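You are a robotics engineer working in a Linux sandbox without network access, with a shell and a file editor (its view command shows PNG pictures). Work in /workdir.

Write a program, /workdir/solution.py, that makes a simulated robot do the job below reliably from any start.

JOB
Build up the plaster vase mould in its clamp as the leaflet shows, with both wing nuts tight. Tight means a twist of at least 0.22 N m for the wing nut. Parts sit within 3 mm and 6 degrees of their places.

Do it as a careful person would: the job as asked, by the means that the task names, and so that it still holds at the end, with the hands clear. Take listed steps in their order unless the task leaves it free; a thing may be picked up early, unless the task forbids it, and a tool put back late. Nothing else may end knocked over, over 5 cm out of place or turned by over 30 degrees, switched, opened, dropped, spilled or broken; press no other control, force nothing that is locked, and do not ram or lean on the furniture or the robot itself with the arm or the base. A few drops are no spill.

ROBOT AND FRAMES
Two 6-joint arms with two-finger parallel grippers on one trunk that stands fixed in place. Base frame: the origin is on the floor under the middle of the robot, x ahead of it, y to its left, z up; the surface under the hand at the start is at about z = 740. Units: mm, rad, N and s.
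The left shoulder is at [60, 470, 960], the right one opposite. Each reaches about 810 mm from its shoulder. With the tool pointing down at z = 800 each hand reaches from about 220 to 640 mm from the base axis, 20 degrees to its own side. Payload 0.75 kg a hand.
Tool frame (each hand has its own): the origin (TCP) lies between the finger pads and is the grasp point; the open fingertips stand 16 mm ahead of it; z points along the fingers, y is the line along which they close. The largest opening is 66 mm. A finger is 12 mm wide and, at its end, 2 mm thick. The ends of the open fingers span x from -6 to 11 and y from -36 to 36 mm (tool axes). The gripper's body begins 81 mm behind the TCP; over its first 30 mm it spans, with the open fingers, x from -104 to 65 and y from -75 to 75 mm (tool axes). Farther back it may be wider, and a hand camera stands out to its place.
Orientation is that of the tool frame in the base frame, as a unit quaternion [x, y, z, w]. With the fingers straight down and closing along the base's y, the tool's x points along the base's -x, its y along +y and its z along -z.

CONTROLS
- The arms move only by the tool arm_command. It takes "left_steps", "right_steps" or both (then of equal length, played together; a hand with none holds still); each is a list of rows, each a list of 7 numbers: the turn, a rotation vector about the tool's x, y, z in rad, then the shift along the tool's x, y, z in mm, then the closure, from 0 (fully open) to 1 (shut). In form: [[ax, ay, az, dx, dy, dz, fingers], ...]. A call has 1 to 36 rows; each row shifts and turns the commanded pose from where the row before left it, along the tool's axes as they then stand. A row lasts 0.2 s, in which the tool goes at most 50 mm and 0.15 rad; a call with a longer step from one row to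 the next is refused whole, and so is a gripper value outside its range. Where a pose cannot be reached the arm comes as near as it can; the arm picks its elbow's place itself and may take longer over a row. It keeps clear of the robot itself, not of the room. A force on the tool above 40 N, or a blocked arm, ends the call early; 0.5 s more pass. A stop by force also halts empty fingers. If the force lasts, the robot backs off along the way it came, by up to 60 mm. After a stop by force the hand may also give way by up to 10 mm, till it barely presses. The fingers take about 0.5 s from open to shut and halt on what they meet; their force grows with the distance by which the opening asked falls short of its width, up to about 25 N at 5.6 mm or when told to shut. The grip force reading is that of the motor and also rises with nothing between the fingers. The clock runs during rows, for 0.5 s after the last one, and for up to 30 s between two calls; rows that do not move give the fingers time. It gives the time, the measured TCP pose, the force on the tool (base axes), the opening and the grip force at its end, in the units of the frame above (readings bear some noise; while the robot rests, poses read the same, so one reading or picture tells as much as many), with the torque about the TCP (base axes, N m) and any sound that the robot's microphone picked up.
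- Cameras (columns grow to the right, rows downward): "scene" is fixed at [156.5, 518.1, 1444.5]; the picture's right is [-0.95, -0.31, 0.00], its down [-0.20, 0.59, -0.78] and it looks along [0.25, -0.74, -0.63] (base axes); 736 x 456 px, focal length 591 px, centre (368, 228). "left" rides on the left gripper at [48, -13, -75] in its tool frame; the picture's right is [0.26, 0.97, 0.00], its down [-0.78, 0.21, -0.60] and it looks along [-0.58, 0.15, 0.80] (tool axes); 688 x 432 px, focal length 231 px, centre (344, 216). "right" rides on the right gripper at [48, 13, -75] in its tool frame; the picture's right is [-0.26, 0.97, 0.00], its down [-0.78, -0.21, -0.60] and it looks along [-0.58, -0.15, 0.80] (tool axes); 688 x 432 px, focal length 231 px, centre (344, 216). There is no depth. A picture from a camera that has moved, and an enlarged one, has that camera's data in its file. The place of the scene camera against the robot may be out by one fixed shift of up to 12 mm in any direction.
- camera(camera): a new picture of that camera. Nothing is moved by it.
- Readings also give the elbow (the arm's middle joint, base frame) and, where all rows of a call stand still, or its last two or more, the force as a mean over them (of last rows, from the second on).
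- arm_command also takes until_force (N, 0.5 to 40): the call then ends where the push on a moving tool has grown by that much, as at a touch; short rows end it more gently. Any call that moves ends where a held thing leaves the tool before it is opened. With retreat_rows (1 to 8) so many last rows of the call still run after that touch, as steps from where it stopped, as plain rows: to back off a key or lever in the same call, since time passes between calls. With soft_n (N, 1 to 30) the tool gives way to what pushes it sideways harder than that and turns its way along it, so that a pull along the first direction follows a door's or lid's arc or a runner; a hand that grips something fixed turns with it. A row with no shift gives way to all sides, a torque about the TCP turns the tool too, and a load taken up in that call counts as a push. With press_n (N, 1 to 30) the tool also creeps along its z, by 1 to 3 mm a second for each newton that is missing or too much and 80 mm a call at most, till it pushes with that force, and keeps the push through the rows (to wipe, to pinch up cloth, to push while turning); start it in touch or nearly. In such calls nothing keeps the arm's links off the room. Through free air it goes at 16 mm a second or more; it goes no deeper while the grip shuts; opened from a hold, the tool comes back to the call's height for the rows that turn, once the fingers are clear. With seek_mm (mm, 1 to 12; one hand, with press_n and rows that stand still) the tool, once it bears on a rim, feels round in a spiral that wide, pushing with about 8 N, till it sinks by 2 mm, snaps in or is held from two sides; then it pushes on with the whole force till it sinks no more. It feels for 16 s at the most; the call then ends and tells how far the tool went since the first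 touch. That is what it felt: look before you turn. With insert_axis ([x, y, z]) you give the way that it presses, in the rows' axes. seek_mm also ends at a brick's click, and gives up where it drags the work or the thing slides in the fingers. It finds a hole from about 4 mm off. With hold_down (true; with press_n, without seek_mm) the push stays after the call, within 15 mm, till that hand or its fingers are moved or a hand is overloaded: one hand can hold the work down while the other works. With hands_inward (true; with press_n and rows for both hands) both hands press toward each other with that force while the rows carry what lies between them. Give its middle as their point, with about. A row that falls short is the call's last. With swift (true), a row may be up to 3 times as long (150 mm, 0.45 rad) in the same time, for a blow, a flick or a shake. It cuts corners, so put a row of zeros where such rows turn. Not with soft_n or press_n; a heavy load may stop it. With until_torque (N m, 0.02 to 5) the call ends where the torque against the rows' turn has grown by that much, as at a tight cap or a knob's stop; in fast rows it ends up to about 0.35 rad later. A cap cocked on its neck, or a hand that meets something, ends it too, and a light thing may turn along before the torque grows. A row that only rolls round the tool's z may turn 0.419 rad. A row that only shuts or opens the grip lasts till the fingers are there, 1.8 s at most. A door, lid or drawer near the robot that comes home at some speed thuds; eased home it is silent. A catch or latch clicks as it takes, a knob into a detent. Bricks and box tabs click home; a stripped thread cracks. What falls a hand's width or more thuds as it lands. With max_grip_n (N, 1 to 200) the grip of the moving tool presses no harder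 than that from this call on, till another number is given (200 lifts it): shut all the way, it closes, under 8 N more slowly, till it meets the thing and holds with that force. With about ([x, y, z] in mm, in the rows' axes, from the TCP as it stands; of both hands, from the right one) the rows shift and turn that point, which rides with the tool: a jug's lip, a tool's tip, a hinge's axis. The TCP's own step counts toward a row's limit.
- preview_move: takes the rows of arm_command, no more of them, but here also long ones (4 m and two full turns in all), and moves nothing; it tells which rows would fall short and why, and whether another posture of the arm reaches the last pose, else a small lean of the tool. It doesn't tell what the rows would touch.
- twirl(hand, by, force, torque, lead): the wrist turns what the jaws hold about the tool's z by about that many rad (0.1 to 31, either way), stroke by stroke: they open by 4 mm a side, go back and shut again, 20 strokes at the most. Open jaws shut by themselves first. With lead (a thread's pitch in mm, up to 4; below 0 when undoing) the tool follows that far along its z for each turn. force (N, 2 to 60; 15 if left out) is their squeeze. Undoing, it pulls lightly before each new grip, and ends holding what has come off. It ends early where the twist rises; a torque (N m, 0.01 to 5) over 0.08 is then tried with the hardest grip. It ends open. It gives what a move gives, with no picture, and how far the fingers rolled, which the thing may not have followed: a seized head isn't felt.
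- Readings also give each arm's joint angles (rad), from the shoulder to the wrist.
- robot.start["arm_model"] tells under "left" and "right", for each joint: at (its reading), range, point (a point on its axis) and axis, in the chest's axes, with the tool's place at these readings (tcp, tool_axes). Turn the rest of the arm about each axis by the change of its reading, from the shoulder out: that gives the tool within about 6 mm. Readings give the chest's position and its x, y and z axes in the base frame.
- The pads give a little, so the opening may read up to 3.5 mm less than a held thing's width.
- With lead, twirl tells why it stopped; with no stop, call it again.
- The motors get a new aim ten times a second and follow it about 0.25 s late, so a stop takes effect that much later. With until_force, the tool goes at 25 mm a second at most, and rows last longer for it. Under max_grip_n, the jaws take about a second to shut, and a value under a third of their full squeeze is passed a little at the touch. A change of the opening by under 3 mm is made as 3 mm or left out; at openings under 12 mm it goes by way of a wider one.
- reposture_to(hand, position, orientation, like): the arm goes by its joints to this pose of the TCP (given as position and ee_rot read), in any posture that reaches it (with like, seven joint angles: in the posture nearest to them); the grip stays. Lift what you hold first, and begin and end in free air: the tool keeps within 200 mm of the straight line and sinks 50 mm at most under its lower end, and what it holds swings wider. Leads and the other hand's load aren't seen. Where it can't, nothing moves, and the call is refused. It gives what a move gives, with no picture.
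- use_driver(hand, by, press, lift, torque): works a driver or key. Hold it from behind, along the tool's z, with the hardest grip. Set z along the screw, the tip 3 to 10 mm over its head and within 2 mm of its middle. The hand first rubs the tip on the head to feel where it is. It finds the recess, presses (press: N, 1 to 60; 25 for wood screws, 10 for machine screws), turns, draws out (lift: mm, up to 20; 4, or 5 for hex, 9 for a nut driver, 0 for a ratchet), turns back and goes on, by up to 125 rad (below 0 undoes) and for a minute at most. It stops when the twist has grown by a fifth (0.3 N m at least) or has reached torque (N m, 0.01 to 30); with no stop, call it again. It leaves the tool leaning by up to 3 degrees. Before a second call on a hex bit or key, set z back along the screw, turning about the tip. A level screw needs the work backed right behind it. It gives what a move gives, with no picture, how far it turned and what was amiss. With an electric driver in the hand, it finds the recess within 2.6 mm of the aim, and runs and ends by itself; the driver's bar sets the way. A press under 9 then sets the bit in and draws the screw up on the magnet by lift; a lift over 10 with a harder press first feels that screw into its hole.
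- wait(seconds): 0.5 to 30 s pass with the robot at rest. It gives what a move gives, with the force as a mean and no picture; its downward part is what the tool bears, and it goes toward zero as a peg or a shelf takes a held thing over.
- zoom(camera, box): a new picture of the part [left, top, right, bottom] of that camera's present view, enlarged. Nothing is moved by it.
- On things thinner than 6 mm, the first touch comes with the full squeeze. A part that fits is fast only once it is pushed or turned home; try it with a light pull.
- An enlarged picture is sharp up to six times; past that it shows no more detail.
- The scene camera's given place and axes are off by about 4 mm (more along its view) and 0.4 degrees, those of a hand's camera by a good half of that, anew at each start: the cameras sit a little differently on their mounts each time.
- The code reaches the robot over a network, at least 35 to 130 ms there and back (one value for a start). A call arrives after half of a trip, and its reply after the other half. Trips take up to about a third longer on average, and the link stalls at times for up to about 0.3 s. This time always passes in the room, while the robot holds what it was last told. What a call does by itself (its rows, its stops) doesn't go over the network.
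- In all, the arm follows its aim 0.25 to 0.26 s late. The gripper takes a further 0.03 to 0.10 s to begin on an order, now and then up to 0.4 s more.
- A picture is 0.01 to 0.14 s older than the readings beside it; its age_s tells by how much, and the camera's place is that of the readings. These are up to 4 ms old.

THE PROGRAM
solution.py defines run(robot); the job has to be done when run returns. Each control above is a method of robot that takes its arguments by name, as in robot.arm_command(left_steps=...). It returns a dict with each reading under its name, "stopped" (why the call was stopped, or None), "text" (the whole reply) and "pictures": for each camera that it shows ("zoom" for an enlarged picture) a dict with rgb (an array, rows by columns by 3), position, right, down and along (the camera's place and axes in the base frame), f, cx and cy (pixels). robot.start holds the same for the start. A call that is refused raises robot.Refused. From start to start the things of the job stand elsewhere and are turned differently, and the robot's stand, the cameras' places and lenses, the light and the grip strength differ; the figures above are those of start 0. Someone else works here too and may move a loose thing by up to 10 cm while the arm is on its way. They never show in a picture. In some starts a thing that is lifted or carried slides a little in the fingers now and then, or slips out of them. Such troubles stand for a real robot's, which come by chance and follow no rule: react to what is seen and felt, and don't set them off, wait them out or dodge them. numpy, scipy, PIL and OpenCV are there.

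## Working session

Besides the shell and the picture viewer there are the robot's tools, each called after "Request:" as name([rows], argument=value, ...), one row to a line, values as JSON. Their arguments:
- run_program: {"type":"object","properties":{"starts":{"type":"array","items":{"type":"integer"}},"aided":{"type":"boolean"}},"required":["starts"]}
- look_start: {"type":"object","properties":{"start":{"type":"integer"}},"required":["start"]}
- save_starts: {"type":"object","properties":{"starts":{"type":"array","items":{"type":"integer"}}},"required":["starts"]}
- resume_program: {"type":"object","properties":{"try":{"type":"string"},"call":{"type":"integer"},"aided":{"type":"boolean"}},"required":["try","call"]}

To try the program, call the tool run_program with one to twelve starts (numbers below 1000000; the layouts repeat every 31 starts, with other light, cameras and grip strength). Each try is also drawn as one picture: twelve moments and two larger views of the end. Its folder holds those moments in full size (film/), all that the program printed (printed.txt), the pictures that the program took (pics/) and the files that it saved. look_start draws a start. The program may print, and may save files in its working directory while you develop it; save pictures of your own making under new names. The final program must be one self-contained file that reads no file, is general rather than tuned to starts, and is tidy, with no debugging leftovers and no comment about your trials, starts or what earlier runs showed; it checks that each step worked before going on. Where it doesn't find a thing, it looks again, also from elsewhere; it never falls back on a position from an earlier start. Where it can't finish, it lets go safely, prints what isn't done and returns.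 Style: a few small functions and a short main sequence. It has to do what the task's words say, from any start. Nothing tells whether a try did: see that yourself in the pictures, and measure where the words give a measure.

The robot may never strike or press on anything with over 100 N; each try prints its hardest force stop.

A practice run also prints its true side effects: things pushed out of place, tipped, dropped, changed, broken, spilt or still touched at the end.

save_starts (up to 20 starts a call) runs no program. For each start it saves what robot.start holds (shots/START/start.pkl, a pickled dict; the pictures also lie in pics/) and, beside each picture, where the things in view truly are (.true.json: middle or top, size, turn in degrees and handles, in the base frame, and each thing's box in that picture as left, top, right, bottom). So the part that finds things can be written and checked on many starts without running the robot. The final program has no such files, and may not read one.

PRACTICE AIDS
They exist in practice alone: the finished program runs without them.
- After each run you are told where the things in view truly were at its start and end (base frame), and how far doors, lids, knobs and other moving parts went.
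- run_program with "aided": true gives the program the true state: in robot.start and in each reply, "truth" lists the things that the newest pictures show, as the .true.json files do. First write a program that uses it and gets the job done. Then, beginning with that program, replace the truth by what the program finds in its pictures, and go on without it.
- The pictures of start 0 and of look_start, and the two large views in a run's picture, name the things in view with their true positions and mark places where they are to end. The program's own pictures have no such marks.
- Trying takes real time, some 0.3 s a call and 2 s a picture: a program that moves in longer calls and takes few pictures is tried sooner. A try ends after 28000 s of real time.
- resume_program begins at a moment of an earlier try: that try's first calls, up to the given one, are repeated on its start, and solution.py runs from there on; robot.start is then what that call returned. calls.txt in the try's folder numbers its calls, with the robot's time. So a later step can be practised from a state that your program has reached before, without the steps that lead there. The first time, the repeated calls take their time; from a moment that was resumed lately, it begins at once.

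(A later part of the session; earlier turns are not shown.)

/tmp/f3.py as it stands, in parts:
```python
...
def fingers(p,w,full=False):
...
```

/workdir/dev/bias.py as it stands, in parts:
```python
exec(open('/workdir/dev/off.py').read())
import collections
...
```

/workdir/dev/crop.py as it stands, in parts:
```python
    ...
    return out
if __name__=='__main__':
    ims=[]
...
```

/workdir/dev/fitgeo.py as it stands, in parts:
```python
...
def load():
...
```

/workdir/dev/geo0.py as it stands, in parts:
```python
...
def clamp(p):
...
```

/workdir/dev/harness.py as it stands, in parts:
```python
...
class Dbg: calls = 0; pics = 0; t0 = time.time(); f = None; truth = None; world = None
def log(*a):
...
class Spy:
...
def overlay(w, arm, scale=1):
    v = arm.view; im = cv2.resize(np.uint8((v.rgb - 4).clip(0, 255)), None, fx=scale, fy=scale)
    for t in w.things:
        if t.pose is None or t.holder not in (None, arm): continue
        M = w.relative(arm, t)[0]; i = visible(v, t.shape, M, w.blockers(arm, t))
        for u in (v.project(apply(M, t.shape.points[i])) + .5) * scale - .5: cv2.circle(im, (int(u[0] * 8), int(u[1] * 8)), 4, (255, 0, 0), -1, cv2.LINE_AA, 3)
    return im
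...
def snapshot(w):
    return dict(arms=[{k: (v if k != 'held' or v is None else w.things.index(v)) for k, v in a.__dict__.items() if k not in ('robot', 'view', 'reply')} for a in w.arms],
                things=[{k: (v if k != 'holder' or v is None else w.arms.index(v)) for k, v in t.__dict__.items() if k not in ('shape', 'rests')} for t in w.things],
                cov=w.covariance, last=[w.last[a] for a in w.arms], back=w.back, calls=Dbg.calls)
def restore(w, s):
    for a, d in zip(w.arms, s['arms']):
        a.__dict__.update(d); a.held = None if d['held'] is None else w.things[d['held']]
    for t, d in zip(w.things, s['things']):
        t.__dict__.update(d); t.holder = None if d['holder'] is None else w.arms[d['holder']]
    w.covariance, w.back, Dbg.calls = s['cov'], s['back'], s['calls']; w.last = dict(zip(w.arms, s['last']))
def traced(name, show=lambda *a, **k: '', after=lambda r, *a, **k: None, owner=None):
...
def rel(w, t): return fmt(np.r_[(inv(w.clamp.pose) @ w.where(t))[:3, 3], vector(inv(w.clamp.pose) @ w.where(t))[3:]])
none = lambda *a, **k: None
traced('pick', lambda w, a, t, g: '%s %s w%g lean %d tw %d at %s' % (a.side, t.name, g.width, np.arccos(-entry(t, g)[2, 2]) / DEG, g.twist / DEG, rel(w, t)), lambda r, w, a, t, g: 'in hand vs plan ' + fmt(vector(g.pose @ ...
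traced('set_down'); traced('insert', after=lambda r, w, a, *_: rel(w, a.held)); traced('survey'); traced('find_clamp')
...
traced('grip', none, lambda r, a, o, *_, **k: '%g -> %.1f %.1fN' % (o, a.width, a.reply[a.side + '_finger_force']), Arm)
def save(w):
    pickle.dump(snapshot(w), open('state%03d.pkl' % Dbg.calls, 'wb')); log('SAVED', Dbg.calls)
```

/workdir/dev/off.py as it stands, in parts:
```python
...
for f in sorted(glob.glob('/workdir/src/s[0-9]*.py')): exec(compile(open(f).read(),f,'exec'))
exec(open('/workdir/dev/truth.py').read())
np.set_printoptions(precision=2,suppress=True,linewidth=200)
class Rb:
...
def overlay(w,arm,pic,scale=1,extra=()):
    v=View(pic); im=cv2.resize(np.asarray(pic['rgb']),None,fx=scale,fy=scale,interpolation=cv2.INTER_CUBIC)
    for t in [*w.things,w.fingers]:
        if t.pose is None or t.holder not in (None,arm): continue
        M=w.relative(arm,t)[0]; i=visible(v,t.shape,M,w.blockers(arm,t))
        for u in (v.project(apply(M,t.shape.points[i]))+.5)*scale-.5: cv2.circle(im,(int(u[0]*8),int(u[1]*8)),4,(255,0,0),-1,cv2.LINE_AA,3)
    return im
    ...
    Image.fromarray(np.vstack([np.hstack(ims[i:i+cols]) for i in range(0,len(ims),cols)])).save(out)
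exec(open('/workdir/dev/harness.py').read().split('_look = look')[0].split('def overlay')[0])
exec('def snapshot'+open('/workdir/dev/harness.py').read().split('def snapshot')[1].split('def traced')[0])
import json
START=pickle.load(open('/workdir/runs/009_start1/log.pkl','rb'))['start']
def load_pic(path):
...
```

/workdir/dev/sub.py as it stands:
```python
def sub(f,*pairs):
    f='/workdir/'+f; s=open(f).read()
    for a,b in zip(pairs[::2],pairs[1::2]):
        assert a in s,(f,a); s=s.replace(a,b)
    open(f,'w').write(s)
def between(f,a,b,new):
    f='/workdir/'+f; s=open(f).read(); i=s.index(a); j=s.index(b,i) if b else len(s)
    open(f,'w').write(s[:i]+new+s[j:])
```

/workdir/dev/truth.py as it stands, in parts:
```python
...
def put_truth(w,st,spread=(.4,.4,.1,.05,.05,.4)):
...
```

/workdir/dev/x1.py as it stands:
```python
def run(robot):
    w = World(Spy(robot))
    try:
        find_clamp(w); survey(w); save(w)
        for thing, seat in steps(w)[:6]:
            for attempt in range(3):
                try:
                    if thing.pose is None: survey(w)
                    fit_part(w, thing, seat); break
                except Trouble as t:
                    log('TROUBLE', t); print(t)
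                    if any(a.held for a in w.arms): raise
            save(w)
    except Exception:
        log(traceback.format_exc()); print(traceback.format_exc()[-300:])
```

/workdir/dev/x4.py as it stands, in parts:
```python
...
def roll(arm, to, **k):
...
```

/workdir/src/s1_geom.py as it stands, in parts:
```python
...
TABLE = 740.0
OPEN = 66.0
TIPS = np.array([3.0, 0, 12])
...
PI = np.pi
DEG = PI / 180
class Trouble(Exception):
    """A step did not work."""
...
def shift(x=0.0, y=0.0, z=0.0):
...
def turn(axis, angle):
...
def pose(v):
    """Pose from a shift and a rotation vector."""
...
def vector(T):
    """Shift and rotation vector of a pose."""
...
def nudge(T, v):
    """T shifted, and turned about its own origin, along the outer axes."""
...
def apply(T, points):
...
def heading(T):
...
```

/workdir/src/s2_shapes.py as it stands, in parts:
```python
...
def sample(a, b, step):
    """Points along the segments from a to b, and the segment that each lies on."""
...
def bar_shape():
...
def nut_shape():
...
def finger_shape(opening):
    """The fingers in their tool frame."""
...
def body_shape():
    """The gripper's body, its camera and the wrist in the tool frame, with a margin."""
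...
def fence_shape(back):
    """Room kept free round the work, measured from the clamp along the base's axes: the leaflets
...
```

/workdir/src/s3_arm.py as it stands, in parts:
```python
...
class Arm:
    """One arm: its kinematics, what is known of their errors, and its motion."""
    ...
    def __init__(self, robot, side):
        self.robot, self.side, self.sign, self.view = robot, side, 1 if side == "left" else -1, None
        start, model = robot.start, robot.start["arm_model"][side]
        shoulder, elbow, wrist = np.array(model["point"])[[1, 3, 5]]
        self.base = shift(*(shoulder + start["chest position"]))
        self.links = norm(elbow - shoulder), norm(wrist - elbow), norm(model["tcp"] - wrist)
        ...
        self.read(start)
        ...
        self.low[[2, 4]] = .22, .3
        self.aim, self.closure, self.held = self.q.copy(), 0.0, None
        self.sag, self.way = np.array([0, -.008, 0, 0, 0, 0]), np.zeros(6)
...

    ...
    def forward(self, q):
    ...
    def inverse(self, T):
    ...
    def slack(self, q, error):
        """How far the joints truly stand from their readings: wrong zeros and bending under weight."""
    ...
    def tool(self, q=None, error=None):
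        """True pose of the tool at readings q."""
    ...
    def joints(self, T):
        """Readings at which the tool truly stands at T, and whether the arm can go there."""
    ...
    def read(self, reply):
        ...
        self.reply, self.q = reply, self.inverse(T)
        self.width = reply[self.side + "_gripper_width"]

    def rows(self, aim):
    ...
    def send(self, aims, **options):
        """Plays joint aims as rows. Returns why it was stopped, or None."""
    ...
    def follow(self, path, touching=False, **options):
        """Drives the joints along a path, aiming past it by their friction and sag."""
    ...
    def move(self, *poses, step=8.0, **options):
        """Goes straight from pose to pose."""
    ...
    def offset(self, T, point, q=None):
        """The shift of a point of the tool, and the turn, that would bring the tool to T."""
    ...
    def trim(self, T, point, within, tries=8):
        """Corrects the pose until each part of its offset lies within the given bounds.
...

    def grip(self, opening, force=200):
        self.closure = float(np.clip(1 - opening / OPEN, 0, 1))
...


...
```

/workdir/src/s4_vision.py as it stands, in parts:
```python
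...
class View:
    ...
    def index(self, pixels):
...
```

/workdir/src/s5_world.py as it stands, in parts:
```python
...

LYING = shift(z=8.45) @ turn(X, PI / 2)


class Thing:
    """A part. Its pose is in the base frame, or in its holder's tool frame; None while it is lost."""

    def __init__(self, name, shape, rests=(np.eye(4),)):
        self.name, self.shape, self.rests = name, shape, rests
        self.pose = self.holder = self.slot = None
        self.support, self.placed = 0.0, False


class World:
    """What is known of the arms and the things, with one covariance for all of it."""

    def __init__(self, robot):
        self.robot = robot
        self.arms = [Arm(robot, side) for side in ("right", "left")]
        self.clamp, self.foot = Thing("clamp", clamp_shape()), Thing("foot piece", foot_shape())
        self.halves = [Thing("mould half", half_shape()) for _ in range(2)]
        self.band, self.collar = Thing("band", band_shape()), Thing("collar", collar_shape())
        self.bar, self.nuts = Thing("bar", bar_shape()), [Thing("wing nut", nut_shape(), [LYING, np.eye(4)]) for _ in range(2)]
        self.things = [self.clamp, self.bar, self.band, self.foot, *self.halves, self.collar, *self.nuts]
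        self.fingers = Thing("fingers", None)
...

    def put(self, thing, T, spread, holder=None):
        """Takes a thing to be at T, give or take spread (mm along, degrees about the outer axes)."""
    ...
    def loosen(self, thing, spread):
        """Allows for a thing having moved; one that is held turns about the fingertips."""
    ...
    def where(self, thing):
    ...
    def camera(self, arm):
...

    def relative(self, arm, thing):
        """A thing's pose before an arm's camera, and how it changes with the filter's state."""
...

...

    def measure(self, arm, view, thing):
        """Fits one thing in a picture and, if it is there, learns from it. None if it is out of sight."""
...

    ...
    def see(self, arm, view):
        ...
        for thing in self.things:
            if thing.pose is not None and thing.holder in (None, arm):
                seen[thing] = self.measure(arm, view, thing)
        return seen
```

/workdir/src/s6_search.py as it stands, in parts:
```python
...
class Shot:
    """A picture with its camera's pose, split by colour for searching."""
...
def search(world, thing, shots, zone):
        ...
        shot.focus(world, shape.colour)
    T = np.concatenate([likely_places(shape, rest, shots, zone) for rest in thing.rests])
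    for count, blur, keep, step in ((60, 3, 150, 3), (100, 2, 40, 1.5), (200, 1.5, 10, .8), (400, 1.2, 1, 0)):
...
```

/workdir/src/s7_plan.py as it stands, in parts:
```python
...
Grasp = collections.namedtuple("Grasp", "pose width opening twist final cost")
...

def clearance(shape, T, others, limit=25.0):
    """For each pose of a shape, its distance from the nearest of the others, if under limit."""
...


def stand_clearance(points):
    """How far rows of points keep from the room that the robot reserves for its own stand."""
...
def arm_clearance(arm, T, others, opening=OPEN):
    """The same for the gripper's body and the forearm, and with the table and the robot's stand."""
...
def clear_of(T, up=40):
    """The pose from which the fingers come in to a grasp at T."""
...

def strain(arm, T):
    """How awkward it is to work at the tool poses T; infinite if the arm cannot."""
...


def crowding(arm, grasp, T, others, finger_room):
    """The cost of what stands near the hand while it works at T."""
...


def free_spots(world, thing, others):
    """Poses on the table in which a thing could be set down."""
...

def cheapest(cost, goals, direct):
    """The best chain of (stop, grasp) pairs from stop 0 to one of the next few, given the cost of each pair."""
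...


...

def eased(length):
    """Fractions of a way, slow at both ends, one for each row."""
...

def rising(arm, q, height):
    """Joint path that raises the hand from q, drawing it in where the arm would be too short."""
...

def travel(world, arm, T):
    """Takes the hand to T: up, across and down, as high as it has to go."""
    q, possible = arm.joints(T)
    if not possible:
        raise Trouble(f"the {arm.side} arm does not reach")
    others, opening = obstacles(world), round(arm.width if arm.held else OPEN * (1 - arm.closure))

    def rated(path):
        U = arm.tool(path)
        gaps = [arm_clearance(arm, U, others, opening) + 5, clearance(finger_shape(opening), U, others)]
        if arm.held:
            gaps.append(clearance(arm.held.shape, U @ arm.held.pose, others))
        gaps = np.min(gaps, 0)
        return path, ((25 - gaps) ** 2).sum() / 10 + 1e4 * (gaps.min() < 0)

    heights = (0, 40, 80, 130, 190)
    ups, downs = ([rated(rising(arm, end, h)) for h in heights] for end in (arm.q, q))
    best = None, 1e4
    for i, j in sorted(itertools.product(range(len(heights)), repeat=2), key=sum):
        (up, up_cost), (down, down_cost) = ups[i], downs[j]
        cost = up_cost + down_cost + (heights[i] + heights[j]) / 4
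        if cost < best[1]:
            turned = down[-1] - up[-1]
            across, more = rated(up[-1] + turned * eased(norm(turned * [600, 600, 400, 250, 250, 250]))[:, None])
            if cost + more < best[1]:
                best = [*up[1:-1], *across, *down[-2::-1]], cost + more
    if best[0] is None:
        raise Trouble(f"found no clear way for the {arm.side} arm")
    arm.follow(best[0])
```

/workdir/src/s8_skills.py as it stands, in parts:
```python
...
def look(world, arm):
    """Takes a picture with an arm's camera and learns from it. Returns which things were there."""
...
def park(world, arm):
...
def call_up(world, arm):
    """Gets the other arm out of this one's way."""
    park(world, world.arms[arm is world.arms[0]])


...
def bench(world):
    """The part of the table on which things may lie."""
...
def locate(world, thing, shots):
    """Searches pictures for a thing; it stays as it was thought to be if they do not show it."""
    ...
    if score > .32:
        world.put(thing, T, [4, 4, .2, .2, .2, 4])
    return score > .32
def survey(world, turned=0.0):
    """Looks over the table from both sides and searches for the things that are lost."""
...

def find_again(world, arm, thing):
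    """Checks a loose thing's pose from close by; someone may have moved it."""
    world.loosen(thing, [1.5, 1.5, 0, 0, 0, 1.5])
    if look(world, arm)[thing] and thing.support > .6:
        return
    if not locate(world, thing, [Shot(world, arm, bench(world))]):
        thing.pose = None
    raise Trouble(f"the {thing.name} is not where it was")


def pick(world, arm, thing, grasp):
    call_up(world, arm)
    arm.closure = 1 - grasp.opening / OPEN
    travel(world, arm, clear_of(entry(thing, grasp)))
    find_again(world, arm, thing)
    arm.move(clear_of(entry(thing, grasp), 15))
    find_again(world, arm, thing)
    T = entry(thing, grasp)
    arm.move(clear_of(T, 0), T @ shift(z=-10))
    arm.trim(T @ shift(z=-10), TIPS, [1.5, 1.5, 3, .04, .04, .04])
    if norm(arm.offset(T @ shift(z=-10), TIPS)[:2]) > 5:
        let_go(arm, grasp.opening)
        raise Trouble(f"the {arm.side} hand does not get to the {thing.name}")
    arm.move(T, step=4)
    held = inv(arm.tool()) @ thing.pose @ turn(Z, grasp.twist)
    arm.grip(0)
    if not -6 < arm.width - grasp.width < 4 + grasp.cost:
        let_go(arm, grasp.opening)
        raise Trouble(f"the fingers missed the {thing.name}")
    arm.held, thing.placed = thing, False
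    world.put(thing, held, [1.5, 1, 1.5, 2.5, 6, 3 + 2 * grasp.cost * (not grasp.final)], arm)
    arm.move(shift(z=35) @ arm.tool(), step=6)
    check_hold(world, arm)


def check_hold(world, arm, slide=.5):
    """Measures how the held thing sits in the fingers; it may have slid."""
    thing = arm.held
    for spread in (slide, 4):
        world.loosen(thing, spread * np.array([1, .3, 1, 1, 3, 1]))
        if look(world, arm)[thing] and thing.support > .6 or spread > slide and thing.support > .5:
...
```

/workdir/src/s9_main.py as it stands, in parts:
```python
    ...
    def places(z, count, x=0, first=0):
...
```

```bash
cd /workdir; export OMP_NUM_THREADS=1; mkdir -p bak; cp -r src bak/src_015; cat > /tmp/e.py <<'E'
import sys; sys.path.insert(0,'/workdir/dev')
from sub import *
# ---- arm
sub('src/s3_arm.py','self.aim, self.closure, self.held = self.q.copy(), 0.0, None','self.aim, self.closure, self.held, self.grasp = self.q.copy(), 0.0, None, None',
'''        self.width = reply[self.side + "_gripper_width"]
''','''        self.width, self.twist = reply[self.side + "_gripper_width"], -T[:3, 2] @ reply[self.side + "_ft_torque"]
''','''    def grip(self''','''    def roll(self, by, **options):
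        """Turns the last joint alone, slowly. Returns why it was stopped, or None."""
        turns = np.linspace(0, by, int(abs(by) / .13) + 2)[1:]
        self.way[5] = np.sign(by)
        return self.send(self.aim + np.outer([*turns, by], np.eye(6)[5]), **options)

    def grip(self''')
# ---- world
between('src/s5_world.py','LYING =','class World','''LYING = shift(z=8.45) @ turn(X, PI / 2)
NUT_RESTS = [LYING, np.eye(4), LYING @ turn(Z, .36), LYING @ turn(Z, -.36),
             shift(y=-11) @ turn(X, .6) @ shift(y=11) @ LYING]


class Thing:
    """A part. Its pose is in the base frame, or in its holder's tool frame; None while it is lost.
    rests are the ways it can lie on the table; until it is disturbed it lies in the first."""

    def __init__(self, name, shape, rests=(np.eye(4),), wobble=.2):
        self.name, self.shape, self.rests, self.wobble = name, shape, rests, wobble
        self.pose = self.holder = self.slot = None
        self.support, self.placed, self.disturbed = 0.0, False, False

    def on_table(self, spread):
        """Spread of its pose where it lies loose."""
        tilt = self.wobble if self.disturbed else .2
        return [spread, spread, max(.2, tilt / 15), tilt, tilt, spread + tilt]


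''')
sub('src/s5_world.py','''        self.bar, self.nuts = Thing("bar", bar_shape()), [Thing("wing nut", nut_shape(), [LYING, np.eye(4)]) for _ in range(2)]
''','''        self.bar = Thing("bar", bar_shape())
        self.nuts = [Thing("wing nut", nut_shape(), NUT_RESTS, 12) for _ in range(2)]
''','''            if thing.pose is not None and thing.holder in (None, arm):
''','''            if thing.pose is not None:
''')
between('src/s5_world.py','    def relative(','    def measure(','''    def other(self, arm):
        return self.arms[arm is self.arms[0]]

    def relative(self, arm, thing):
        """A thing's pose before an arm's camera, and how it changes with the filter's state."""
        slots = np.r_[self.arms[0].slot, self.arms[1].slot, thing.slot]
        steps = 1e-5 * np.eye(len(slots) + 1, len(slots), -1)
        error = {a: a.error + steps[:, a.slot] for a in self.arms}
        T = nudge(thing.pose, steps[:, -6:])
        if thing.holder:
            T = thing.holder.tool(error=error[thing.holder]) @ T
        M = inv(arm.tool(error=error[arm]) @ arm.lens @ pose(error[arm][:, Arm.MOUNT])) @ T
        G = np.zeros((6, len(self.covariance)))
        G[:, slots] = vector(inv(M[0]) @ M[1:]).T / 1e-5
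        return M[0], G

    def blockers(self, arm, but=None):
        back = inv(self.camera(arm))
        found = [(t.shape, back @ self.where(t), .5) for t in self.things if t.pose is not None and t is not but]
        hands = [a for a in self.arms if a.held or a is arm and but is not self.fingers]
        return [(finger_shape(a.width), back @ a.tool(), 1.5) for a in hands] + found

''')
sub('src/s6_search.py','for rest in thing.rests])','for rest in thing.rests[:None if thing.disturbed else 1]])')
# ---- plan
between('src/s7_plan.py','Grasp = ','def clearance','''Grasp = collections.namedtuple("Grasp", "pose width opening twist use cost")


def grasps(point, yaws, leans, width, opening, depth=5, twist=0, use="final", cost=0, frame=np.eye(4)):
    """Grasps whose fingertips go down to a point, with the lowest depth mm of their pads centred on it.
    The fingers close across the heading yaw and lean along it. With twist they come in askew and
    turn the thing as they close. use is "final" if the grasp may put the thing in its place, "give"
    if it leaves room for the other hand, "level" if it needs an undisturbed thing, else "shift"."""
    outline = np.array([[-16.1, 0, -24], [-1.7, 0, 16.44], [8, 0, 16.44], [16.1, 0, -24]])
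    found = []
    for lean in turn(Y, PI - np.array(leans) * DEG):
        x, _, z = apply(lean, sample(outline[:-1], outline[1:], .5)[0]).T
        x = x[z < z.min() + depth]
        tips = shift(-(x.min() + x.max()) / 2, 0, -z.min()) @ lean
        poses = frame @ shift(*point) @ turn(Z, np.array(yaws) * DEG) @ tips
        found += [Grasp(T, width, opening, twist * DEG, use, cost) for T in poses]
    return found


def nut_grasps():
    """Across the wing tips from above; for a lying nut also by the hub's ends, or across it."""
    lying = functools.partial(grasps, depth=7, frame=inv(LYING))
    return [*grasps((0, 0, 8), (-90, 90), range(-28, 29, 4), 38, 54, 10),
            *lying((0, -5.5, 5.5), (0, 180), range(-21, 22, 7), 11, 24, use="give"),
            *lying((0, -5.5, 5.5), (0, 180), (-42, -35, -28, 28, 35, 42), 11, 24, use="shift", cost=3),
            *lying((0, -5.5, 9), (-20, 20, 160, 200), LEANS, 14, 30, use="shift", cost=8),
            *lying((0, -16, 2.5), (-90, 90), LEANS, 38, 54, use="level", cost=2),
            *lying((0, -16, 2.5), (-90, 90), (-50, -45, -40, 40, 45, 50), 38, 54, use="level", cost=4),
            *lying((5, -9.7, 2), (45, 65, 225, 245), LEANS, 32, 48, use="level", cost=7),
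            *lying((-5, -9.7, 2), (-45, -65, 135, 115), LEANS, 32, 48, use="level", cost=7)]


AROUND, LEANS = range(0, 360, 15), range(-42, 43, 7)
GRASPS = {
    "foot piece": grasps((0, 0, 18.7), AROUND, LEANS, 36, 56),
    "mould half": [g for twist in (0, -15, 15, -30, 30) for g in grasps(
        (0, 22, 64.5), (0, 180), range(-30, 31, 5), 28, 42 + abs(twist) / 3, 9, twist, cost=abs(twist) / 8)]
    + [g for side in (-1, 1) for g in grasps(
        (22.6 * side, 20.3, 62), (-48 * side, 180 - 48 * side), LEANS, 44, 58, 10, use="shift", cost=8)],
    "band": [g for y in (-1, 1) for yaw in (-1, 1)
             for g in grasps((0, 52 * y, 3), [90 * yaw], y * yaw * np.arange(-40, -9, 5), 11.5, 30)],
    "collar": grasps((0, 0, 9), AROUND, LEANS, 54, OPEN, 6),
    "bar": [g for opening in (64, 56) for g in grasps(
        (0, 0, 2.8), (0, 180), range(-36, 37, 4), 46, opening, cost=(64 - opening) / 4)],
    "wing nut": nut_grasps()}
BODY = body_shape()


def obstacles(world, but=()):
    """(shape, pose) of all that stands in a hand's way."""
    found = [(t.shape, t.pose) for t in world.things if t.pose is not None and not t.holder and t not in but]
    if world.clamp.pose is not None:
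        found.append((fence_shape(world.back), shift(*world.clamp.pose[:3, 3])))
    return found


def hand(T, opening):
    return [(finger_shape(opening), T), (BODY, T)]


''')
between('src/s7_plan.py','def strain(','def crowding(','''def strain(arm, T, margin=1.0):
    """How awkward it is to work at the tool poses T; infinite if the arm cannot."""
    costs, corners = np.full(T.shape[:-2], np.inf), np.vstack(BODY.corners)
    upright = (T[..., 2, 2] < -.6) & ((T[..., 2, :3] @ corners.T).min(-1) + T[..., 2, 3] > TABLE)
    q, possible = arm.joints(T[upright])
    q, upright[upright] = q[possible], possible
    F, cost = arm.forward(q), 8 * (1 + T[upright][:, 2, 2])
    possible = stand_clearance(apply(F, corners)) > -12
    for q in (q, arm.inverse(clear_of(F))):
        room = np.minimum(q - arm.low, arm.high - q)
        possible &= (room > margin * np.array([0, .02, .18, .1, .05, .1])).all(-1)
        cost += 2.5 * (np.maximum(0, 1 - room / [.3, .1, .55, 2.2, .4, .5]) ** 2).sum(-1)
    costs[upright] = np.where(possible, cost, np.inf)
    return costs


''')
between('src/s7_plan.py','def cheapest(','def eased(','''def air_spots(giver):
    """Poses in which one hand can hold a nut out to the other."""
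    facing = turn(Z, PI * (giver.sign < 0)) @ turn(X, PI / 4) @ turn(Z, np.array([-25, 0, 25]) * DEG)
    return [*shift(320, 0, 850) @ facing, *shift(320, 0, 940) @ facing]


def cheapest(leave, arrive, goal, first):
    """The best chain of (stop, option) pairs from stop 0 to a goal, by way of one of the first stops."""
    value = np.where(goal, 0, np.inf)
    for _ in range(4):
        onward = arrive + value[:, None]
        value = np.where(goal, 0, (leave + onward.min(0)).min(1))
    chain, stop = [], 0
    while not goal[stop]:
        allowed = onward if chain else np.where(first[:, None], onward, np.inf)
        total = leave[stop] + allowed.min(0)
        if not np.isfinite(total.min()) or len(chain) > 10:
            return []
        chain += [(stop, total.argmin()), (allowed[:, total.argmin()].argmin(), total.argmin())]
        stop = chain[-1][0]
    return chain


def rules(thing, stops, options):
    """Extra costs of leaving each stop with each option, and of arriving there."""
    kind, giver = (np.array(column)[:, None] for column in list(zip(*stops))[1:])
    use, sign = np.array([g.use for _, g in options]), np.array([arm.sign for arm, _ in options])
    takes, gives = (use == "final") & (sign == -giver), (use == "give") & (sign == giver)
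    leave = np.where(giver, takes, (kind == "start") & (not thing.holder) | (kind == "table") & (use != "level"))
    arrive = np.where(kind == "air", gives, (kind == "table") | (kind == "goal") & (use == "final"))
    if thing.holder:
        leave[:, -1] = kind[:, 0] == "start"
    extra = [12 + g.cost + 30 * (g.use == "level" and thing.disturbed and not thing.holder) for _, g in options]
    return np.where(leave, extra, np.inf), np.where(arrive, 0, np.inf)


def plan(world, thing, goals, direct=True, ahead=()):
    """The first leg of the best way to bring a thing to one of its goals, by way of the table or the other
    hand if need be; unless direct it leads to the table, clear of the parts that go in before (ahead).
    Returns the arm, the grasp, the thing's pose at the leg's end and the kind of that stop."""
    holder, options = thing.holder, list(itertools.product(world.arms, GRASPS[thing.name]))
    now, loose = obstacles(world, [thing]), obstacles(world, [thing, *(t for t in world.things if t.placed)])
    stops = [(world.where(thing), "start", holder.sign if holder and holder.grasp.use == "give" else 0)]
    stops += [(T, "goal", 0) for T in goals]
    if thing in world.nuts:
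        stops += [(T, "air", arm.sign) for arm in world.arms for T in air_spots(arm)]
    if holder:
        options.append((holder, holder.grasp._replace(pose=inv(thing.pose), twist=0, cost=0)))

    def crowded(stop, k):
        (place, kind, giver), (arm, grasp) = stops[stop], options[k]
        others = now + list(ahead) * (kind != "start")
        if holder and giver == holder.sign != arm.sign:
            others = others + hand(place @ inv(thing.pose), holder.width)
        if kind == "start" and lowest(finger_shape(grasp.opening), T[stop, k]) < TABLE + .3:
            return np.inf
        return crowding(arm, grasp, T[stop, k], others, loose if kind == "goal" else others)

    for tables in (False, True)[not direct:]:
        stops += [(T, "table", 0) for T in free_spots(world, thing, now + list(ahead))] if tables else []
        kind = np.array([kind for _, kind, _ in stops])
        T = np.array([place for place, _, _ in stops])[:, None] @ np.array([g.pose for _, g in options])
        T[0] = [entry(world, thing, g) for _, g in options]
        leave, arrive = rules(thing, stops, options)
        cost, checked = np.full(leave.shape, np.inf), set()
        for arm in world.arms:
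            wanted = np.isfinite(np.minimum(leave, arrive)) & [a is arm for a, _ in options]
            cost[wanted] = strain(arm, T[wanted]) + 1
        if holder:
            cost[1:, -1], cost[0, -1] = strain(holder, T[1:, -1], .2), 0
            checked.add((0, len(options) - 1))
        first = direct | (kind == "table")
        while not checked.issuperset(chain := cheapest(leave + cost, arrive + cost, kind == "goal", first)):
            for pair in set(chain) - checked:
                cost[pair] += crowded(*pair) - 1
            checked.update(chain)
        if chain and (tables or sum(cost[pair] for pair in chain) < 9 * len(chain)):
            return *options[chain[1][1]], *stops[chain[1][0]][:2]
    raise Trouble(f"found no way to move the {thing.name}")


def entry(world, thing, grasp):
    return world.where(thing) @ turn(Z, grasp.twist) @ grasp.pose


def lowest(shape, T):
    return apply(T, shape.wire)[:, 2].min()


''')
between('src/s7_plan.py','def travel(',None,'''def travel(world, arm, T):
    """Takes the hand to T: up, across and down, as high as it has to go."""
    q, possible = arm.joints(T)
    if not possible:
        raise Trouble(f"the {arm.side} arm does not reach")
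    other, opening = world.other(arm), round(arm.width if arm.held else OPEN * (1 - arm.closure))
    others = obstacles(world) + hand(other.tool(), other.width)

    def rated(path, escape=False):
        U = arm.tool(path)
        gaps = [arm_clearance(arm, U, others, opening) + 5, clearance(finger_shape(opening), U, others)]
        if arm.held:
            gaps.append(clearance(arm.held.shape, U @ arm.held.pose, others))
        gaps = np.min(gaps, 0)
        return path, ((25 - gaps) ** 2).sum() / 10 + 1e4 * (gaps.min() < (min(0, gaps[0] - 2) if escape else 0))

    @functools.cache
    def lift(at_end, height):
        return rated(rising(arm, q if at_end else arm.q, height), True)

    best = None, 1e4
    for i, j in sorted(itertools.product((0, 40, 80, 130, 190), repeat=2), key=sum):
        cost = (i + j) / 4
        if cost < best[1] and (cost := cost + lift(False, i)[1] + lift(True, j)[1]) < best[1]:
            up, down = lift(False, i)[0], lift(True, j)[0]
            turned = down[-1] - up[-1]
            across, more = rated(up[-1] + turned * eased(norm(turned * [600, 600, 400, 250, 250, 250]))[:, None])
            if cost + more < best[1]:
                best = [*up[1:-1], *across, *down[-2::-1]], cost + more
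    if best[0] is None:
        raise Trouble(f"found no clear way for the {arm.side} arm")
    arm.follow(best[0])
''')
# ---- skills
sub('src/s8_skills.py','''    """Gets the other arm out of this one's way."""
    park(world, world.arms[arm is world.arms[0]])
''','''    """Gets the other arm out of this one's way, unless it is holding something out."""
    if not world.other(arm).held:
        park(world, world.other(arm))
''','world.put(thing, T, [4, 4, .2, .2, .2, 4])','world.put(thing, T, thing.on_table(4))')
between('src/s8_skills.py','def find_again(',None,'''def find_again(world, arm, thing):
    """Checks a thing's pose from close by; someone may have moved it."""
    world.loosen(thing, [1.5, 1.5, 0, 0, 0, 1.5])
    if look(world, arm)[thing] and thing.support > .6:
        return
    thing.disturbed = True
    if not thing.holder and not locate(world, thing, [Shot(world, arm, bench(world))]):
        thing.pose = None
    raise Trouble(f"the {thing.name} is not where it was")


def pick(world, arm, thing, grasp):
    """Takes a thing from where it lies, or from the other hand."""
    giver = thing.holder
    call_up(world, arm)
    arm.closure = 1 - grasp.opening / OPEN
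    travel(world, arm, clear_of(entry(world, thing, grasp)))
    find_again(world, arm, thing)
    arm.move(clear_of(entry(world, thing, grasp), 15))
    find_again(world, arm, thing)
    T = entry(world, thing, grasp)
    arm.move(clear_of(T, 0), T @ shift(z=-10))
    arm.trim(T @ shift(z=-10), TIPS, [1.5, 1.5, 3, .04, .04, .04])
    if norm(arm.offset(T @ shift(z=-10), TIPS)[:3]) < 6:
        arm.move(T, step=4)
        thing.disturbed, held = True, inv(arm.tool()) @ world.where(thing) @ turn(Z, grasp.twist)
        arm.grip(0)
        if -6 < arm.width - grasp.width < 4 + grasp.cost:
            arm.held, arm.grasp, thing.placed = thing, grasp, False
            world.put(thing, held, [1.5, 1, 1.5, 2.5, 6, 3 + grasp.cost * (grasp.use != "final") * 2], arm)
            if giver:
                let_go(giver, giver.width + 10)
                park(world, giver)
            arm.move(shift(z=35) @ arm.tool(), step=6)
            return check_hold(world, arm)
    let_go(arm, grasp.opening)
    world.loosen(thing, thing.on_table(5))
    find_again(world, arm, thing)
    raise Trouble(f"the fingers missed the {thing.name}")


def check_hold(world, arm, slide=.5):
    """Measures how the held thing sits in the fingers; it may have slid."""
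    thing = arm.held
    for spread in (slide, 4):
        world.loosen(thing, spread * np.array([1, .3, 1, 1, 3, 1]))
        if look(world, arm)[thing] and (thing.support > .6 or spread > slide):
            return
    raise Trouble(f"the {thing.name} does not show in the fingers")


def let_go(arm, opening):
    """Opens the fingers and backs out."""
    arm.held = None
    arm.grip(min(opening, OPEN))
    T = arm.tool()
    arm.move(clear_of(T, 0), clear_of(T), step=6)


def release(world, arm, T, spread):
    """Leaves the held thing at about T, and looks where it has stayed."""
    thing = arm.held
    world.put(thing, T, spread)
    let_go(arm, arm.width + 12)
    if not look(world, arm)[thing]:
        world.loosen(thing, [4, 4, 4, 6, 6, 6])
        find_again(world, arm, thing)


def set_down(world, arm, spot):
    """Puts the held thing on the table."""
    thing = arm.held
    travel(world, arm, shift(z=30) @ spot @ inv(thing.pose))
    check_hold(world, arm)
    T = spot @ inv(thing.pose)
    T = shift(z=max(0, TABLE + 1 - lowest(finger_shape(arm.width), T))) @ T
    arm.move(shift(z=8) @ T)
    arm.trim(shift(z=8) @ T, TIPS, [4, 4, 3, .02, .02, .06], 3)
    arm.move(shift(z=-1.5) @ T, step=3, touching=True)
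    release(world, arm, spot, thing.on_table(3.5))


Seat = collections.namedtuple("Seat", "on places rim slack aside")


def insert(world, arm, seat, place):
    """Lowers the held thing into its seat. seat.rim above it, it has to be within seat.slack."""
    thing, size = arm.held, arm.held.shape.radius
    within = [seat.slack, seat.slack, 2, max(.015, .7 / size), max(.015, .7 / size), 1.4 * seat.slack / size]

    def target(up, aside=1.0):
        return shift(z=up) @ seat.on() @ place @ shift(y=aside * seat.aside) @ inv(thing.pose)

    def miss(up):
        return arm.offset(target(up), thing.pose[:3, 3])

    travel(world, arm, target(seat.rim + 22, max(1, seat.aside)))
    check_hold(world, arm)
    for _ in range(4):
        arm.move(target(seat.rim + 10))
        check_hold(world, arm)
        arm.move(target(seat.rim + 4), step=3)
        for _ in range(3):
            arm.trim(target(seat.rim + 4), thing.pose[:3, 3], within, 6)
            check_hold(world, arm, .2)
            if abs(miss(seat.rim + 4) / within).max() < 1.6:
                break
        arm.move(target(-3), step=2.5, touching=True)
        if -miss(0)[2] > 1.5:
            circle = [shift(2 * np.cos(a), 2 * np.sin(a)) @ target(-4) for a in np.arange(12) * PI / 3]
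            arm.move(*circle, target(-4), touching=True)
        check_hold(world, arm)
        if -miss(0)[2] < 2:
            break
    else:
        raise Trouble(f"the {thing.name} does not go into its place")
    if seat.aside:
        arm.move(target(-1, 0), step=1, touching=True)
        arm.trim(target(0, 0), thing.pose[:3, 3], [1, 1, 9, .1, .1, .03], 4)


def misfit(thing, seat):
    """How far a thing is from its place: sideways, upwards, and turned in degrees."""
    v = vector(inv(seat.on() @ seat.places) @ thing.pose)
    v = v[abs(v[:, 5]).argmin()]
    return np.array([norm(v[:2]), abs(v[2]), norm(v[3:5 + (len(seat.places) < 3)]) / DEG])


def recover(world, thing):
    """After trouble: notes whether the thing has left the fingers."""
    arm = thing.holder
    if arm and arm.width < 4:
        thing.pose = thing.holder = None
        let_go(arm, OPEN)


def bring(world, thing, seat, ahead=()):
    """Puts a thing in its seat. If other parts are to go in first (ahead), only moves it
    to where it can be had afterwards."""
    direct, troubles = not ahead, []
    for _ in range(24):
        try:
            if thing.pose is None:
                survey(world, len(troubles) * .3)
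            if thing.pose is None:
                raise Trouble(f"the {thing.name} was not found")
            arm, grasp, T, kind = plan(world, thing, seat.on() @ seat.places, direct, ahead)
            if arm is not thing.holder:
                pick(world, arm, thing, grasp)
            elif kind == "air":
                travel(world, arm, T @ grasp.pose)
                check_hold(world, arm)
            elif kind == "table":
                set_down(world, arm, T)
                direct = True
                if ahead:
                    return
            else:
                insert(world, arm, seat, inv(seat.on()) @ T)
                if thing in world.nuts:
                    start_thread(world, arm)
                release(world, arm, world.where(thing), [1.5, 1.5, 1.5, 1.5, 1.5, 2])
                thing.placed = True
                if (misfit(thing, seat) < [2.5, 2.5, 4]).all() or thing in world.nuts:
                    return
                raise Trouble(f"the {thing.name} does not sit right")
        except Trouble as trouble:
            troubles.append(trouble)
            note(trouble)
            if len(troubles) > 5:
                break
            recover(world, thing)
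            direct = not (ahead or thing.holder)
    raise Trouble(f"{troubles[-1] if troubles else 'no way found'}")


def note(trouble):
    print("Trying again:", trouble)


# --------------------------------------------------------------- screwing

def start_thread(world, arm):
    """Turns the held nut a little way onto its rod, pressing lightly."""
    nut = arm.held
    axis = shift(*world.where(nut)[:3, 3])
    path, possible = arm.joints(axis @ turn(Z, -np.arange(1, 11) * 6 * DEG) @ inv(axis) @ shift(z=-2) @ arm.tool())
    path = path[np.logical_and.accumulate(possible & (abs(np.diff([arm.q, *path], axis=0)).max(1) < .3))]
    if len(path):
        arm.follow(path, touching=True)


def fork_post(world, nut):
    """The arm, and the tilt of its hand, with which a nut is best turned."""
    tilts = turn(Z, np.arange(12) * PI / 6)[:, None] @ turn(Y, np.arange(0, 29, 2) * DEG)
    tilts = (tilts @ turn(Z, -np.arange(12) * PI / 6)[:, None]).reshape(-1, 1, 4, 4)
    T = shift(*nut.pose[:3, 3]) @ tilts @ turn(Y, PI) @ turn(Z, np.arange(4) * PI / 2) @ shift(z=-26)
    cost = np.array([strain(arm, T, .5).min(1) for arm in world.arms]) + 40 * (1 - tilts[:, 0, 2, 2])
    side, k = np.unravel_index(cost.argmin(), cost.shape)
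    return world.arms[side], tilts[k, 0]


def fork_pose(world, arm, nut, tilt):
    """The hand with its fingertips on both sides of the hub, between the wings, rolled well back."""
    height = world.bar.pose[2, 3] + 14 + 4.5 + 15 * np.sqrt(1 - tilt[2, 2] ** 2)
    T = shift(*nut.pose[:2, 3], height) @ tilt @ turn(Z, heading(nut.pose) + np.array([0, PI])) @ turn(Y, PI)
    T = T @ turn(Z, .25) @ shift(z=-16.44)
    return T[abs(arm.joints(T)[0][:, 5] + 1.3).argmin()]


def screw(world, nut, torque):
    """Turns a nut stroke by stroke, with the open fingers as a fork, until it resists with that torque."""
    arm, tilt = fork_post(world, nut)
    call_up(world, arm)
    arm.closure = 1 - 26 / OPEN
    for _ in range(16):
        travel(world, arm, fork_pose(world, arm, nut, tilt) @ shift(z=-30))
        find_again(world, arm, nut)
        T = fork_pose(world, arm, nut, tilt)
        arm.move(T @ shift(z=-18), T, step=5, touching=True)
        arm.trim(T, np.array([0, 0, 16.44]), [1.5, 1.5, 1.5, .06, .06, .15], 4)
        start, tight = arm.q[5], False
        if arm.roll(2.85 - arm.aim[5], until_torque=.15):
            while arm.aim[5] < 2.95 and not tight:
                arm.roll(.04)
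                tight = arm.twist > torque
        nut.pose = nut.pose @ turn(Z, -max(0, arm.q[5] - start - .6))
        world.loosen(nut, [.3, .3, .7, .5, .5, 12])
        arm.roll(arm.q[5] - .3 - arm.aim[5])
        arm.move(arm.tool() @ shift(z=-30), step=6)
        if tight:
            return find_again(world, arm, nut)
    raise Trouble("a wing nut does not get tight")
''')
open('/workdir/src/s9_main.py','a').write('''

def phantoms(jobs):
    """(shape, pose) of some parts as they will sit."""
    return [(thing.shape, seat.on() @ seat.places[0]) for thing, seat in jobs]


def build(world):
    find_clamp(world)
    for turned in (0, .4, -.4):
        if any(thing.pose is None for thing in world.things):
            survey(world, turned)
    jobs = steps(world)
    bring(world, *jobs[0])
    for k, (thing, seat) in list(enumerate(jobs))[3:]:
        x, y = thing.pose[:2, 3] - world.clamp.pose[:2, 3]
        if x > 50 and abs(y) < 190:
            bring(world, thing, seat, [(t.shape, world.clamp.pose @ s.places[0]) for t, s in jobs[1:min(k, 6)]])
    for thing, seat in jobs[1:]:
        bring(world, thing, seat)
        if thing in world.nuts:
            screw(world, thing, .4)
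    for arm in world.arms:
        park(world, arm)
''')
sub('dev/harness.py',"if t.pose is None or t.holder not in (None, arm): continue","if t.pose is None: continue",
"np.arccos(-entry(t, g)[2, 2])","np.arccos(-entry(w, t, g)[2, 2])",
"{k: (v if k != 'held' or v is None else w.things.index(v))","{k: (tuple(v) if k == 'grasp' and v else v if k != 'held' or v is None else w.things.index(v))",
"a.__dict__.update(d); a.held","a.__dict__.update(d); a.grasp = a.grasp and Grasp(*a.grasp); a.held",
"def save(w):","""traced('roll', none, lambda r, a, by, **k: '%.2f -> %.2f aim %.2f twist %.2f F %s' % (by, a.q[5], a.aim[5], a.twist, np.array(a.reply[a.side + '_force'])), Arm)
traced('plan', none, lambda r, w, t, *a: '%s %s %s w%g lean %d t%d' % (r[0].side, r[3], r[1].use, r[1].width, np.arccos(-(r[2] @ r[1].pose)[2, 2]) / DEG, time.time() - Dbg.t0))
traced('misfit', none, lambda r, t, s: '%s %s' % (t.name, r))
traced('start_thread', after=lambda r, w, a: rel(w, a.held))
traced('fork_post', none, lambda r, w, n: '%s %d' % (r[0].side, np.arccos(r[1][2, 2]) / DEG))
traced('fork_pose', none, lambda r, w, a, n, t: rel(w, n))
traced('screw', lambda w, *a: save(w) or ''); traced('bring', lambda w, t, *a: save(w) or t.name)
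def note(t): log('TROUBLE', t)
def save(w):""")
sub('dev/off.py',"if t.pose is None or t.holder not in (None,arm): continue","if t.pose is None: continue")
open('/workdir/dev/x1.py','w').write('''def run(robot):
    w = World(Spy(robot))
    try:
        build(w); log('DONE t%d' % (time.time() - Dbg.t0)); print('DONE')
    except Exception:
        log(traceback.format_exc()); print(traceback.format_exc()[-100:])
''')
E
python3 /tmp/e.py; ./build.sh dev/harness.py dev/x1.py
cat > dev/tplan.py <<'E'
exec(open('/workdir/dev/off.py').read())
L=pickle.load(open('/workdir/runs/009_start1/log.pkl','rb'))
def why(w,t):
    out=[]
    for arm in w.arms:
        G=GRASPS[t.name]; E=np.array([entry(w,t,g) for g in G]); c=strain(arm,E); ok=np.flatnonzero(np.isfinite(c)); best=(-99,'')
        for k in ok:
            U=E[k]; U=np.array([U, clear_of(U,0),clear_of(U,20),clear_of(U)])
            names=[o.name for o in w.things if o is not t]+['fence']; r=[]
            for n,o in zip(names,obstacles(w,[t])):
                r+=[(arm_clearance(arm,U,[o]).min()+2,'body-'+n),(clearance(finger_shape(G[k].opening),U,[o]).min(),'fing-'+n)]
            m=min(r)
            if m[0]>best[0]: best=(round(float(m[0]),1),m[1],int(lean(U[0])),round(float(c[k]),1))
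        out.append((arm.side[0],len(ok),*best))
    return str(out)
def lean(T): return round(np.arccos(-T[2,2])/DEG)
def setup(st):
    w=World(Rb(L['start'])); put_truth(w,st); C=w.clamp.pose
    for t in w.things[1:]:
        x,y,z=(apply(t.pose,t.shape.wire)-C[:3,3]).T
        w.back=int(np.max((x-z/2+10)[abs(y+50)<215],initial=w.back))
    return w
def bring(w,t,seat,ahead=()):
    global out
    out+='|'+'*'*bool(ahead)+t.name[:2]
    for _ in range(12):
        try: arm,g,T,kind=plan(w,t,seat.on()@seat.places,not ahead,ahead)
        except Trouble:
            out+=' FAIL'+('held' if t.holder else why(w,t))
            if t.holder: t.holder.held=t.holder=None
            if not ahead: t.pose=seat.on()@seat.places[0]; t.placed=True
            return
        if arm is not t.holder:
            E=entry(w,t,g); out+=' %s%d'%(arm.side[0],lean(E))+('t%d'%(g.twist/DEG) if g.twist else '')+({11:'h',14:'H',32:'D',44:'C'}.get(g.width,''))
            if t.holder: t.holder.held=None
            arm.q=arm.joints(E if not t.holder else shift(z=35)@E)[0]; t.pose=inv(g.pose); t.holder=arm; arm.held=t; arm.grasp=g; arm.width=g.width; t.disturbed=True
        else:
            out+='/%d'%lean(T@g.pose)+{'air':'A','goal':'','table':'T' if T[2,2]>.9 else 'L'}[kind]
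            if kind=='air': arm.q=arm.joints(T@g.pose)[0]; continue
            t.pose=T; t.holder=arm.held=None
            if kind=='goal': t.placed=True; return
            if ahead: return
def screw(w,n,tq):
    global out
    a,t=fork_post(w,n); out+=' s%s%d'%(a.side[0],round(np.arccos(t[2,2])/DEG))
find_clamp=park=lambda *a:None
if __name__=='__main__':
  for st in map(int,sys.argv[1:]):
    w=setup(st); t0=time.time(); out=''; build(w)
    print(st,w.back,out,round(time.time()-t0),flush=True)
E
(timeout 560 python3 dev/tplan.py 0 1 2 3 4 5 6 7 8 9 > /tmp/p1.txt 2>&1 &  timeout 560 python3 dev/tplan.py 15 16 17 19 10 11 12 13 14 18 > /tmp/p2.txt 2>&1; wait); cat /tmp/p1.txt /tmp/p2.txt | cut -c1-400
```

```text
1499 solution.py
0 147 |fo r0/0|*wi r21h/21L|mo l15/15T r10/10|mo l25t-29/25T r10/10|ba r10/10|co r14/14|ba r0/0|wi l0h/45A r33/12 sr0|wi r7h/48A l34/12T r12/12 sr8 35
1 136 |fo r7/7|*wi r21H/21L|mo FAIL[('r', 0, -99, ''), ('l', 35, 25.0, 'body-clamp', 30, 1.1)]|mo l0/0T r30/30|ba r10/10|co r21/21|ba r12/12|wi r0h/0L l0h/45A r33/12 sr2|wi l0h/45A r33/12T l28/28 sl22 58
2 172 |fo r0/0|*wi r42D/42L|mo l30t-29/30|mo l20/20|ba r10/10|co l21/21|ba r16/16|wi l0h/45A r33/12 sr0|wi l21h/49A r41/4T l12/12 sl8 40
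3 136 |fo r7/7|mo l20/20T r30/30|mo l0/0T r30/30|ba r10/10|co l42/42|ba r12/12|wi l0h/45A r33/12 sr2|wi l0h/45A r33/12T l28/28 sl22 38
4 136 |fo r0/0|mo l25t-14/25|mo l20/20|ba r10/10|co l21/21|ba r12/12|wi l21h/45A r34/12 sr0|wi l21h/49A r41/4T l12/12 sl8 29
5 146 |fo r7/7|*co l7/7T|*wi l35D/35L|mo l30/30|mo l15t14/15|ba r10/10|co l21/21|ba r16/16|wi l0h/45A r33/12 sr0|wi l7h/7L r0h/45A l33/12 sl8 24
6 153 |fo r7/7|*wi r28H/28L|*wi l35D/35L|mo l0/0T r30/30|mo r5/5|ba r10/10|co l42/42|ba r12/12|wi l0h/45A r33/12 sr2|wi l0h/45A r33/12T l28/28 sl22 31
7 145 |fo r21/21T l7/7|mo l15t-29/15|mo l10/10|ba r10/10T l10/10|co l14/14|ba l16/16|wi l7h/7L l0h/45A r33/12T r24/24 sr20|wi l50/40T l4/4 sl2 38
8 143 |fo r0/0|*wi r14h/14L|mo l25/25T r25/25T r15/15|mo r15/15|ba r10/10|co r14/14|ba r12/12|wi r42/48T r4/4 sr2|wi l0h/45A r33/12T l28/28 sl22 39
9 136 |fo r42/42|mo l15/15|mo l0/0|ba r15/15|co l14/14|ba l12/12|wi l0h/45A r33/12 sr6|wi l7h/7L r0h/45A l33/12 sl2 14
15 136 |fo FAIL[('r', 165, 25.0, 'fing-band', 0, 0.4), ('l', 0, -99, '')]|mo l25t-14/25|mo l15/15|ba r25/25|co l21/21|ba l24/24|wi r42/48T r16/16 sr12|wi l42/48T l12/12 sl8 35
16 146 |fo FAIL[('r', 153, 25.0, 'fing-band', 0, 3.6), ('l', 0, -99, '')]|*wi FAIL[('r', 9, 0.4, 'fing-fence', 35, 2.5), ('l', 7, -3.1, 'body-foot piece', 35, 3.2)]|mo l0/0|mo l0/0|ba l10/10|co l7/7|ba l4/4|wi FAIL[('r', 9, -2.0, 'fing-fence', 42, 3.3), ('l', 7, -17.4, 'body-bar', 42, 3.2)] sr14|wi r21h/45A l34/12 sl0 24
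17 163 |fo r7/7|mo FAIL[('r', 0, -99, ''), ('l', 4, -24.3, 'body-fence', 35, 2.8)]|mo l10/10T r10/10|ba r10/10|co r42/42|ba r16/16|wi r0h/0L l0h/45A r33/12 sr4|wi l0h/45A r33/12T r28/28 sr22 51
19 136 |fo FAIL[('r', 160, 25.0, 'fing-band', 0, 0.8), ('l', 0, -99, '')]|mo l30t-29/30|mo l15/15|ba l20/20|co l21/21|ba l24/24|wi r42/48T r16/16 sr12|wi r0h/45A l33/12 sl8 24
10 140 |fo r42/42|mo l10/10T l30/30|mo l15/15|ba r20/20|co l21/21|ba l24/24|wi l14D/14L l0h/45A r33/12 sr12|wi l42/48T l12/12 sl8 49
11 136 |fo r0/0|mo r20/20T r15/15|mo l20/20|ba r10/10|co l21/21|ba r12/12|wi r7h/45A l37/8T r0/0 sr0|wi l0h/45A r37/8T l12/12 sl8 50
12 151 |fo r0/0|*wi r14/14L|*wi r21H/21L|mo l15/15T r15/15|mo r30/30|ba r10/10|co r28/28|ba r20/20|wi l0h/45A r33/12 sr2|wi l0h/45A r33/12T l28/28 sl22 31
13 176 |fo r0/0|*wi r21h/21L|mo l30t29/30|mo l15/15|ba r10/10|co l21/21|ba r16/16|wi r0h/0L l0h/45A r33/12 sr0|wi r0h/45A l33/12 sl8 20
14 142 |fo r0/0|*wi r21/21L|*wi l14D/14L|mo l5/5T r25/25T r5/5|mo l25t-14/25|ba r10/10|co r21/21|ba r16/16|wi l0h/45A r33/12 sr0|wi r0h/45A l29/16 sl14 14
18 153 |fo r7/7|*co r14/14T|mo l25/25T r10/10|mo r15t-14/15|ba r10/10|co r7/7|ba r0/0|wi r0h/0L l0h/45A r33/12 sr0|wi l0h/45A r33/12 sr8 21
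```

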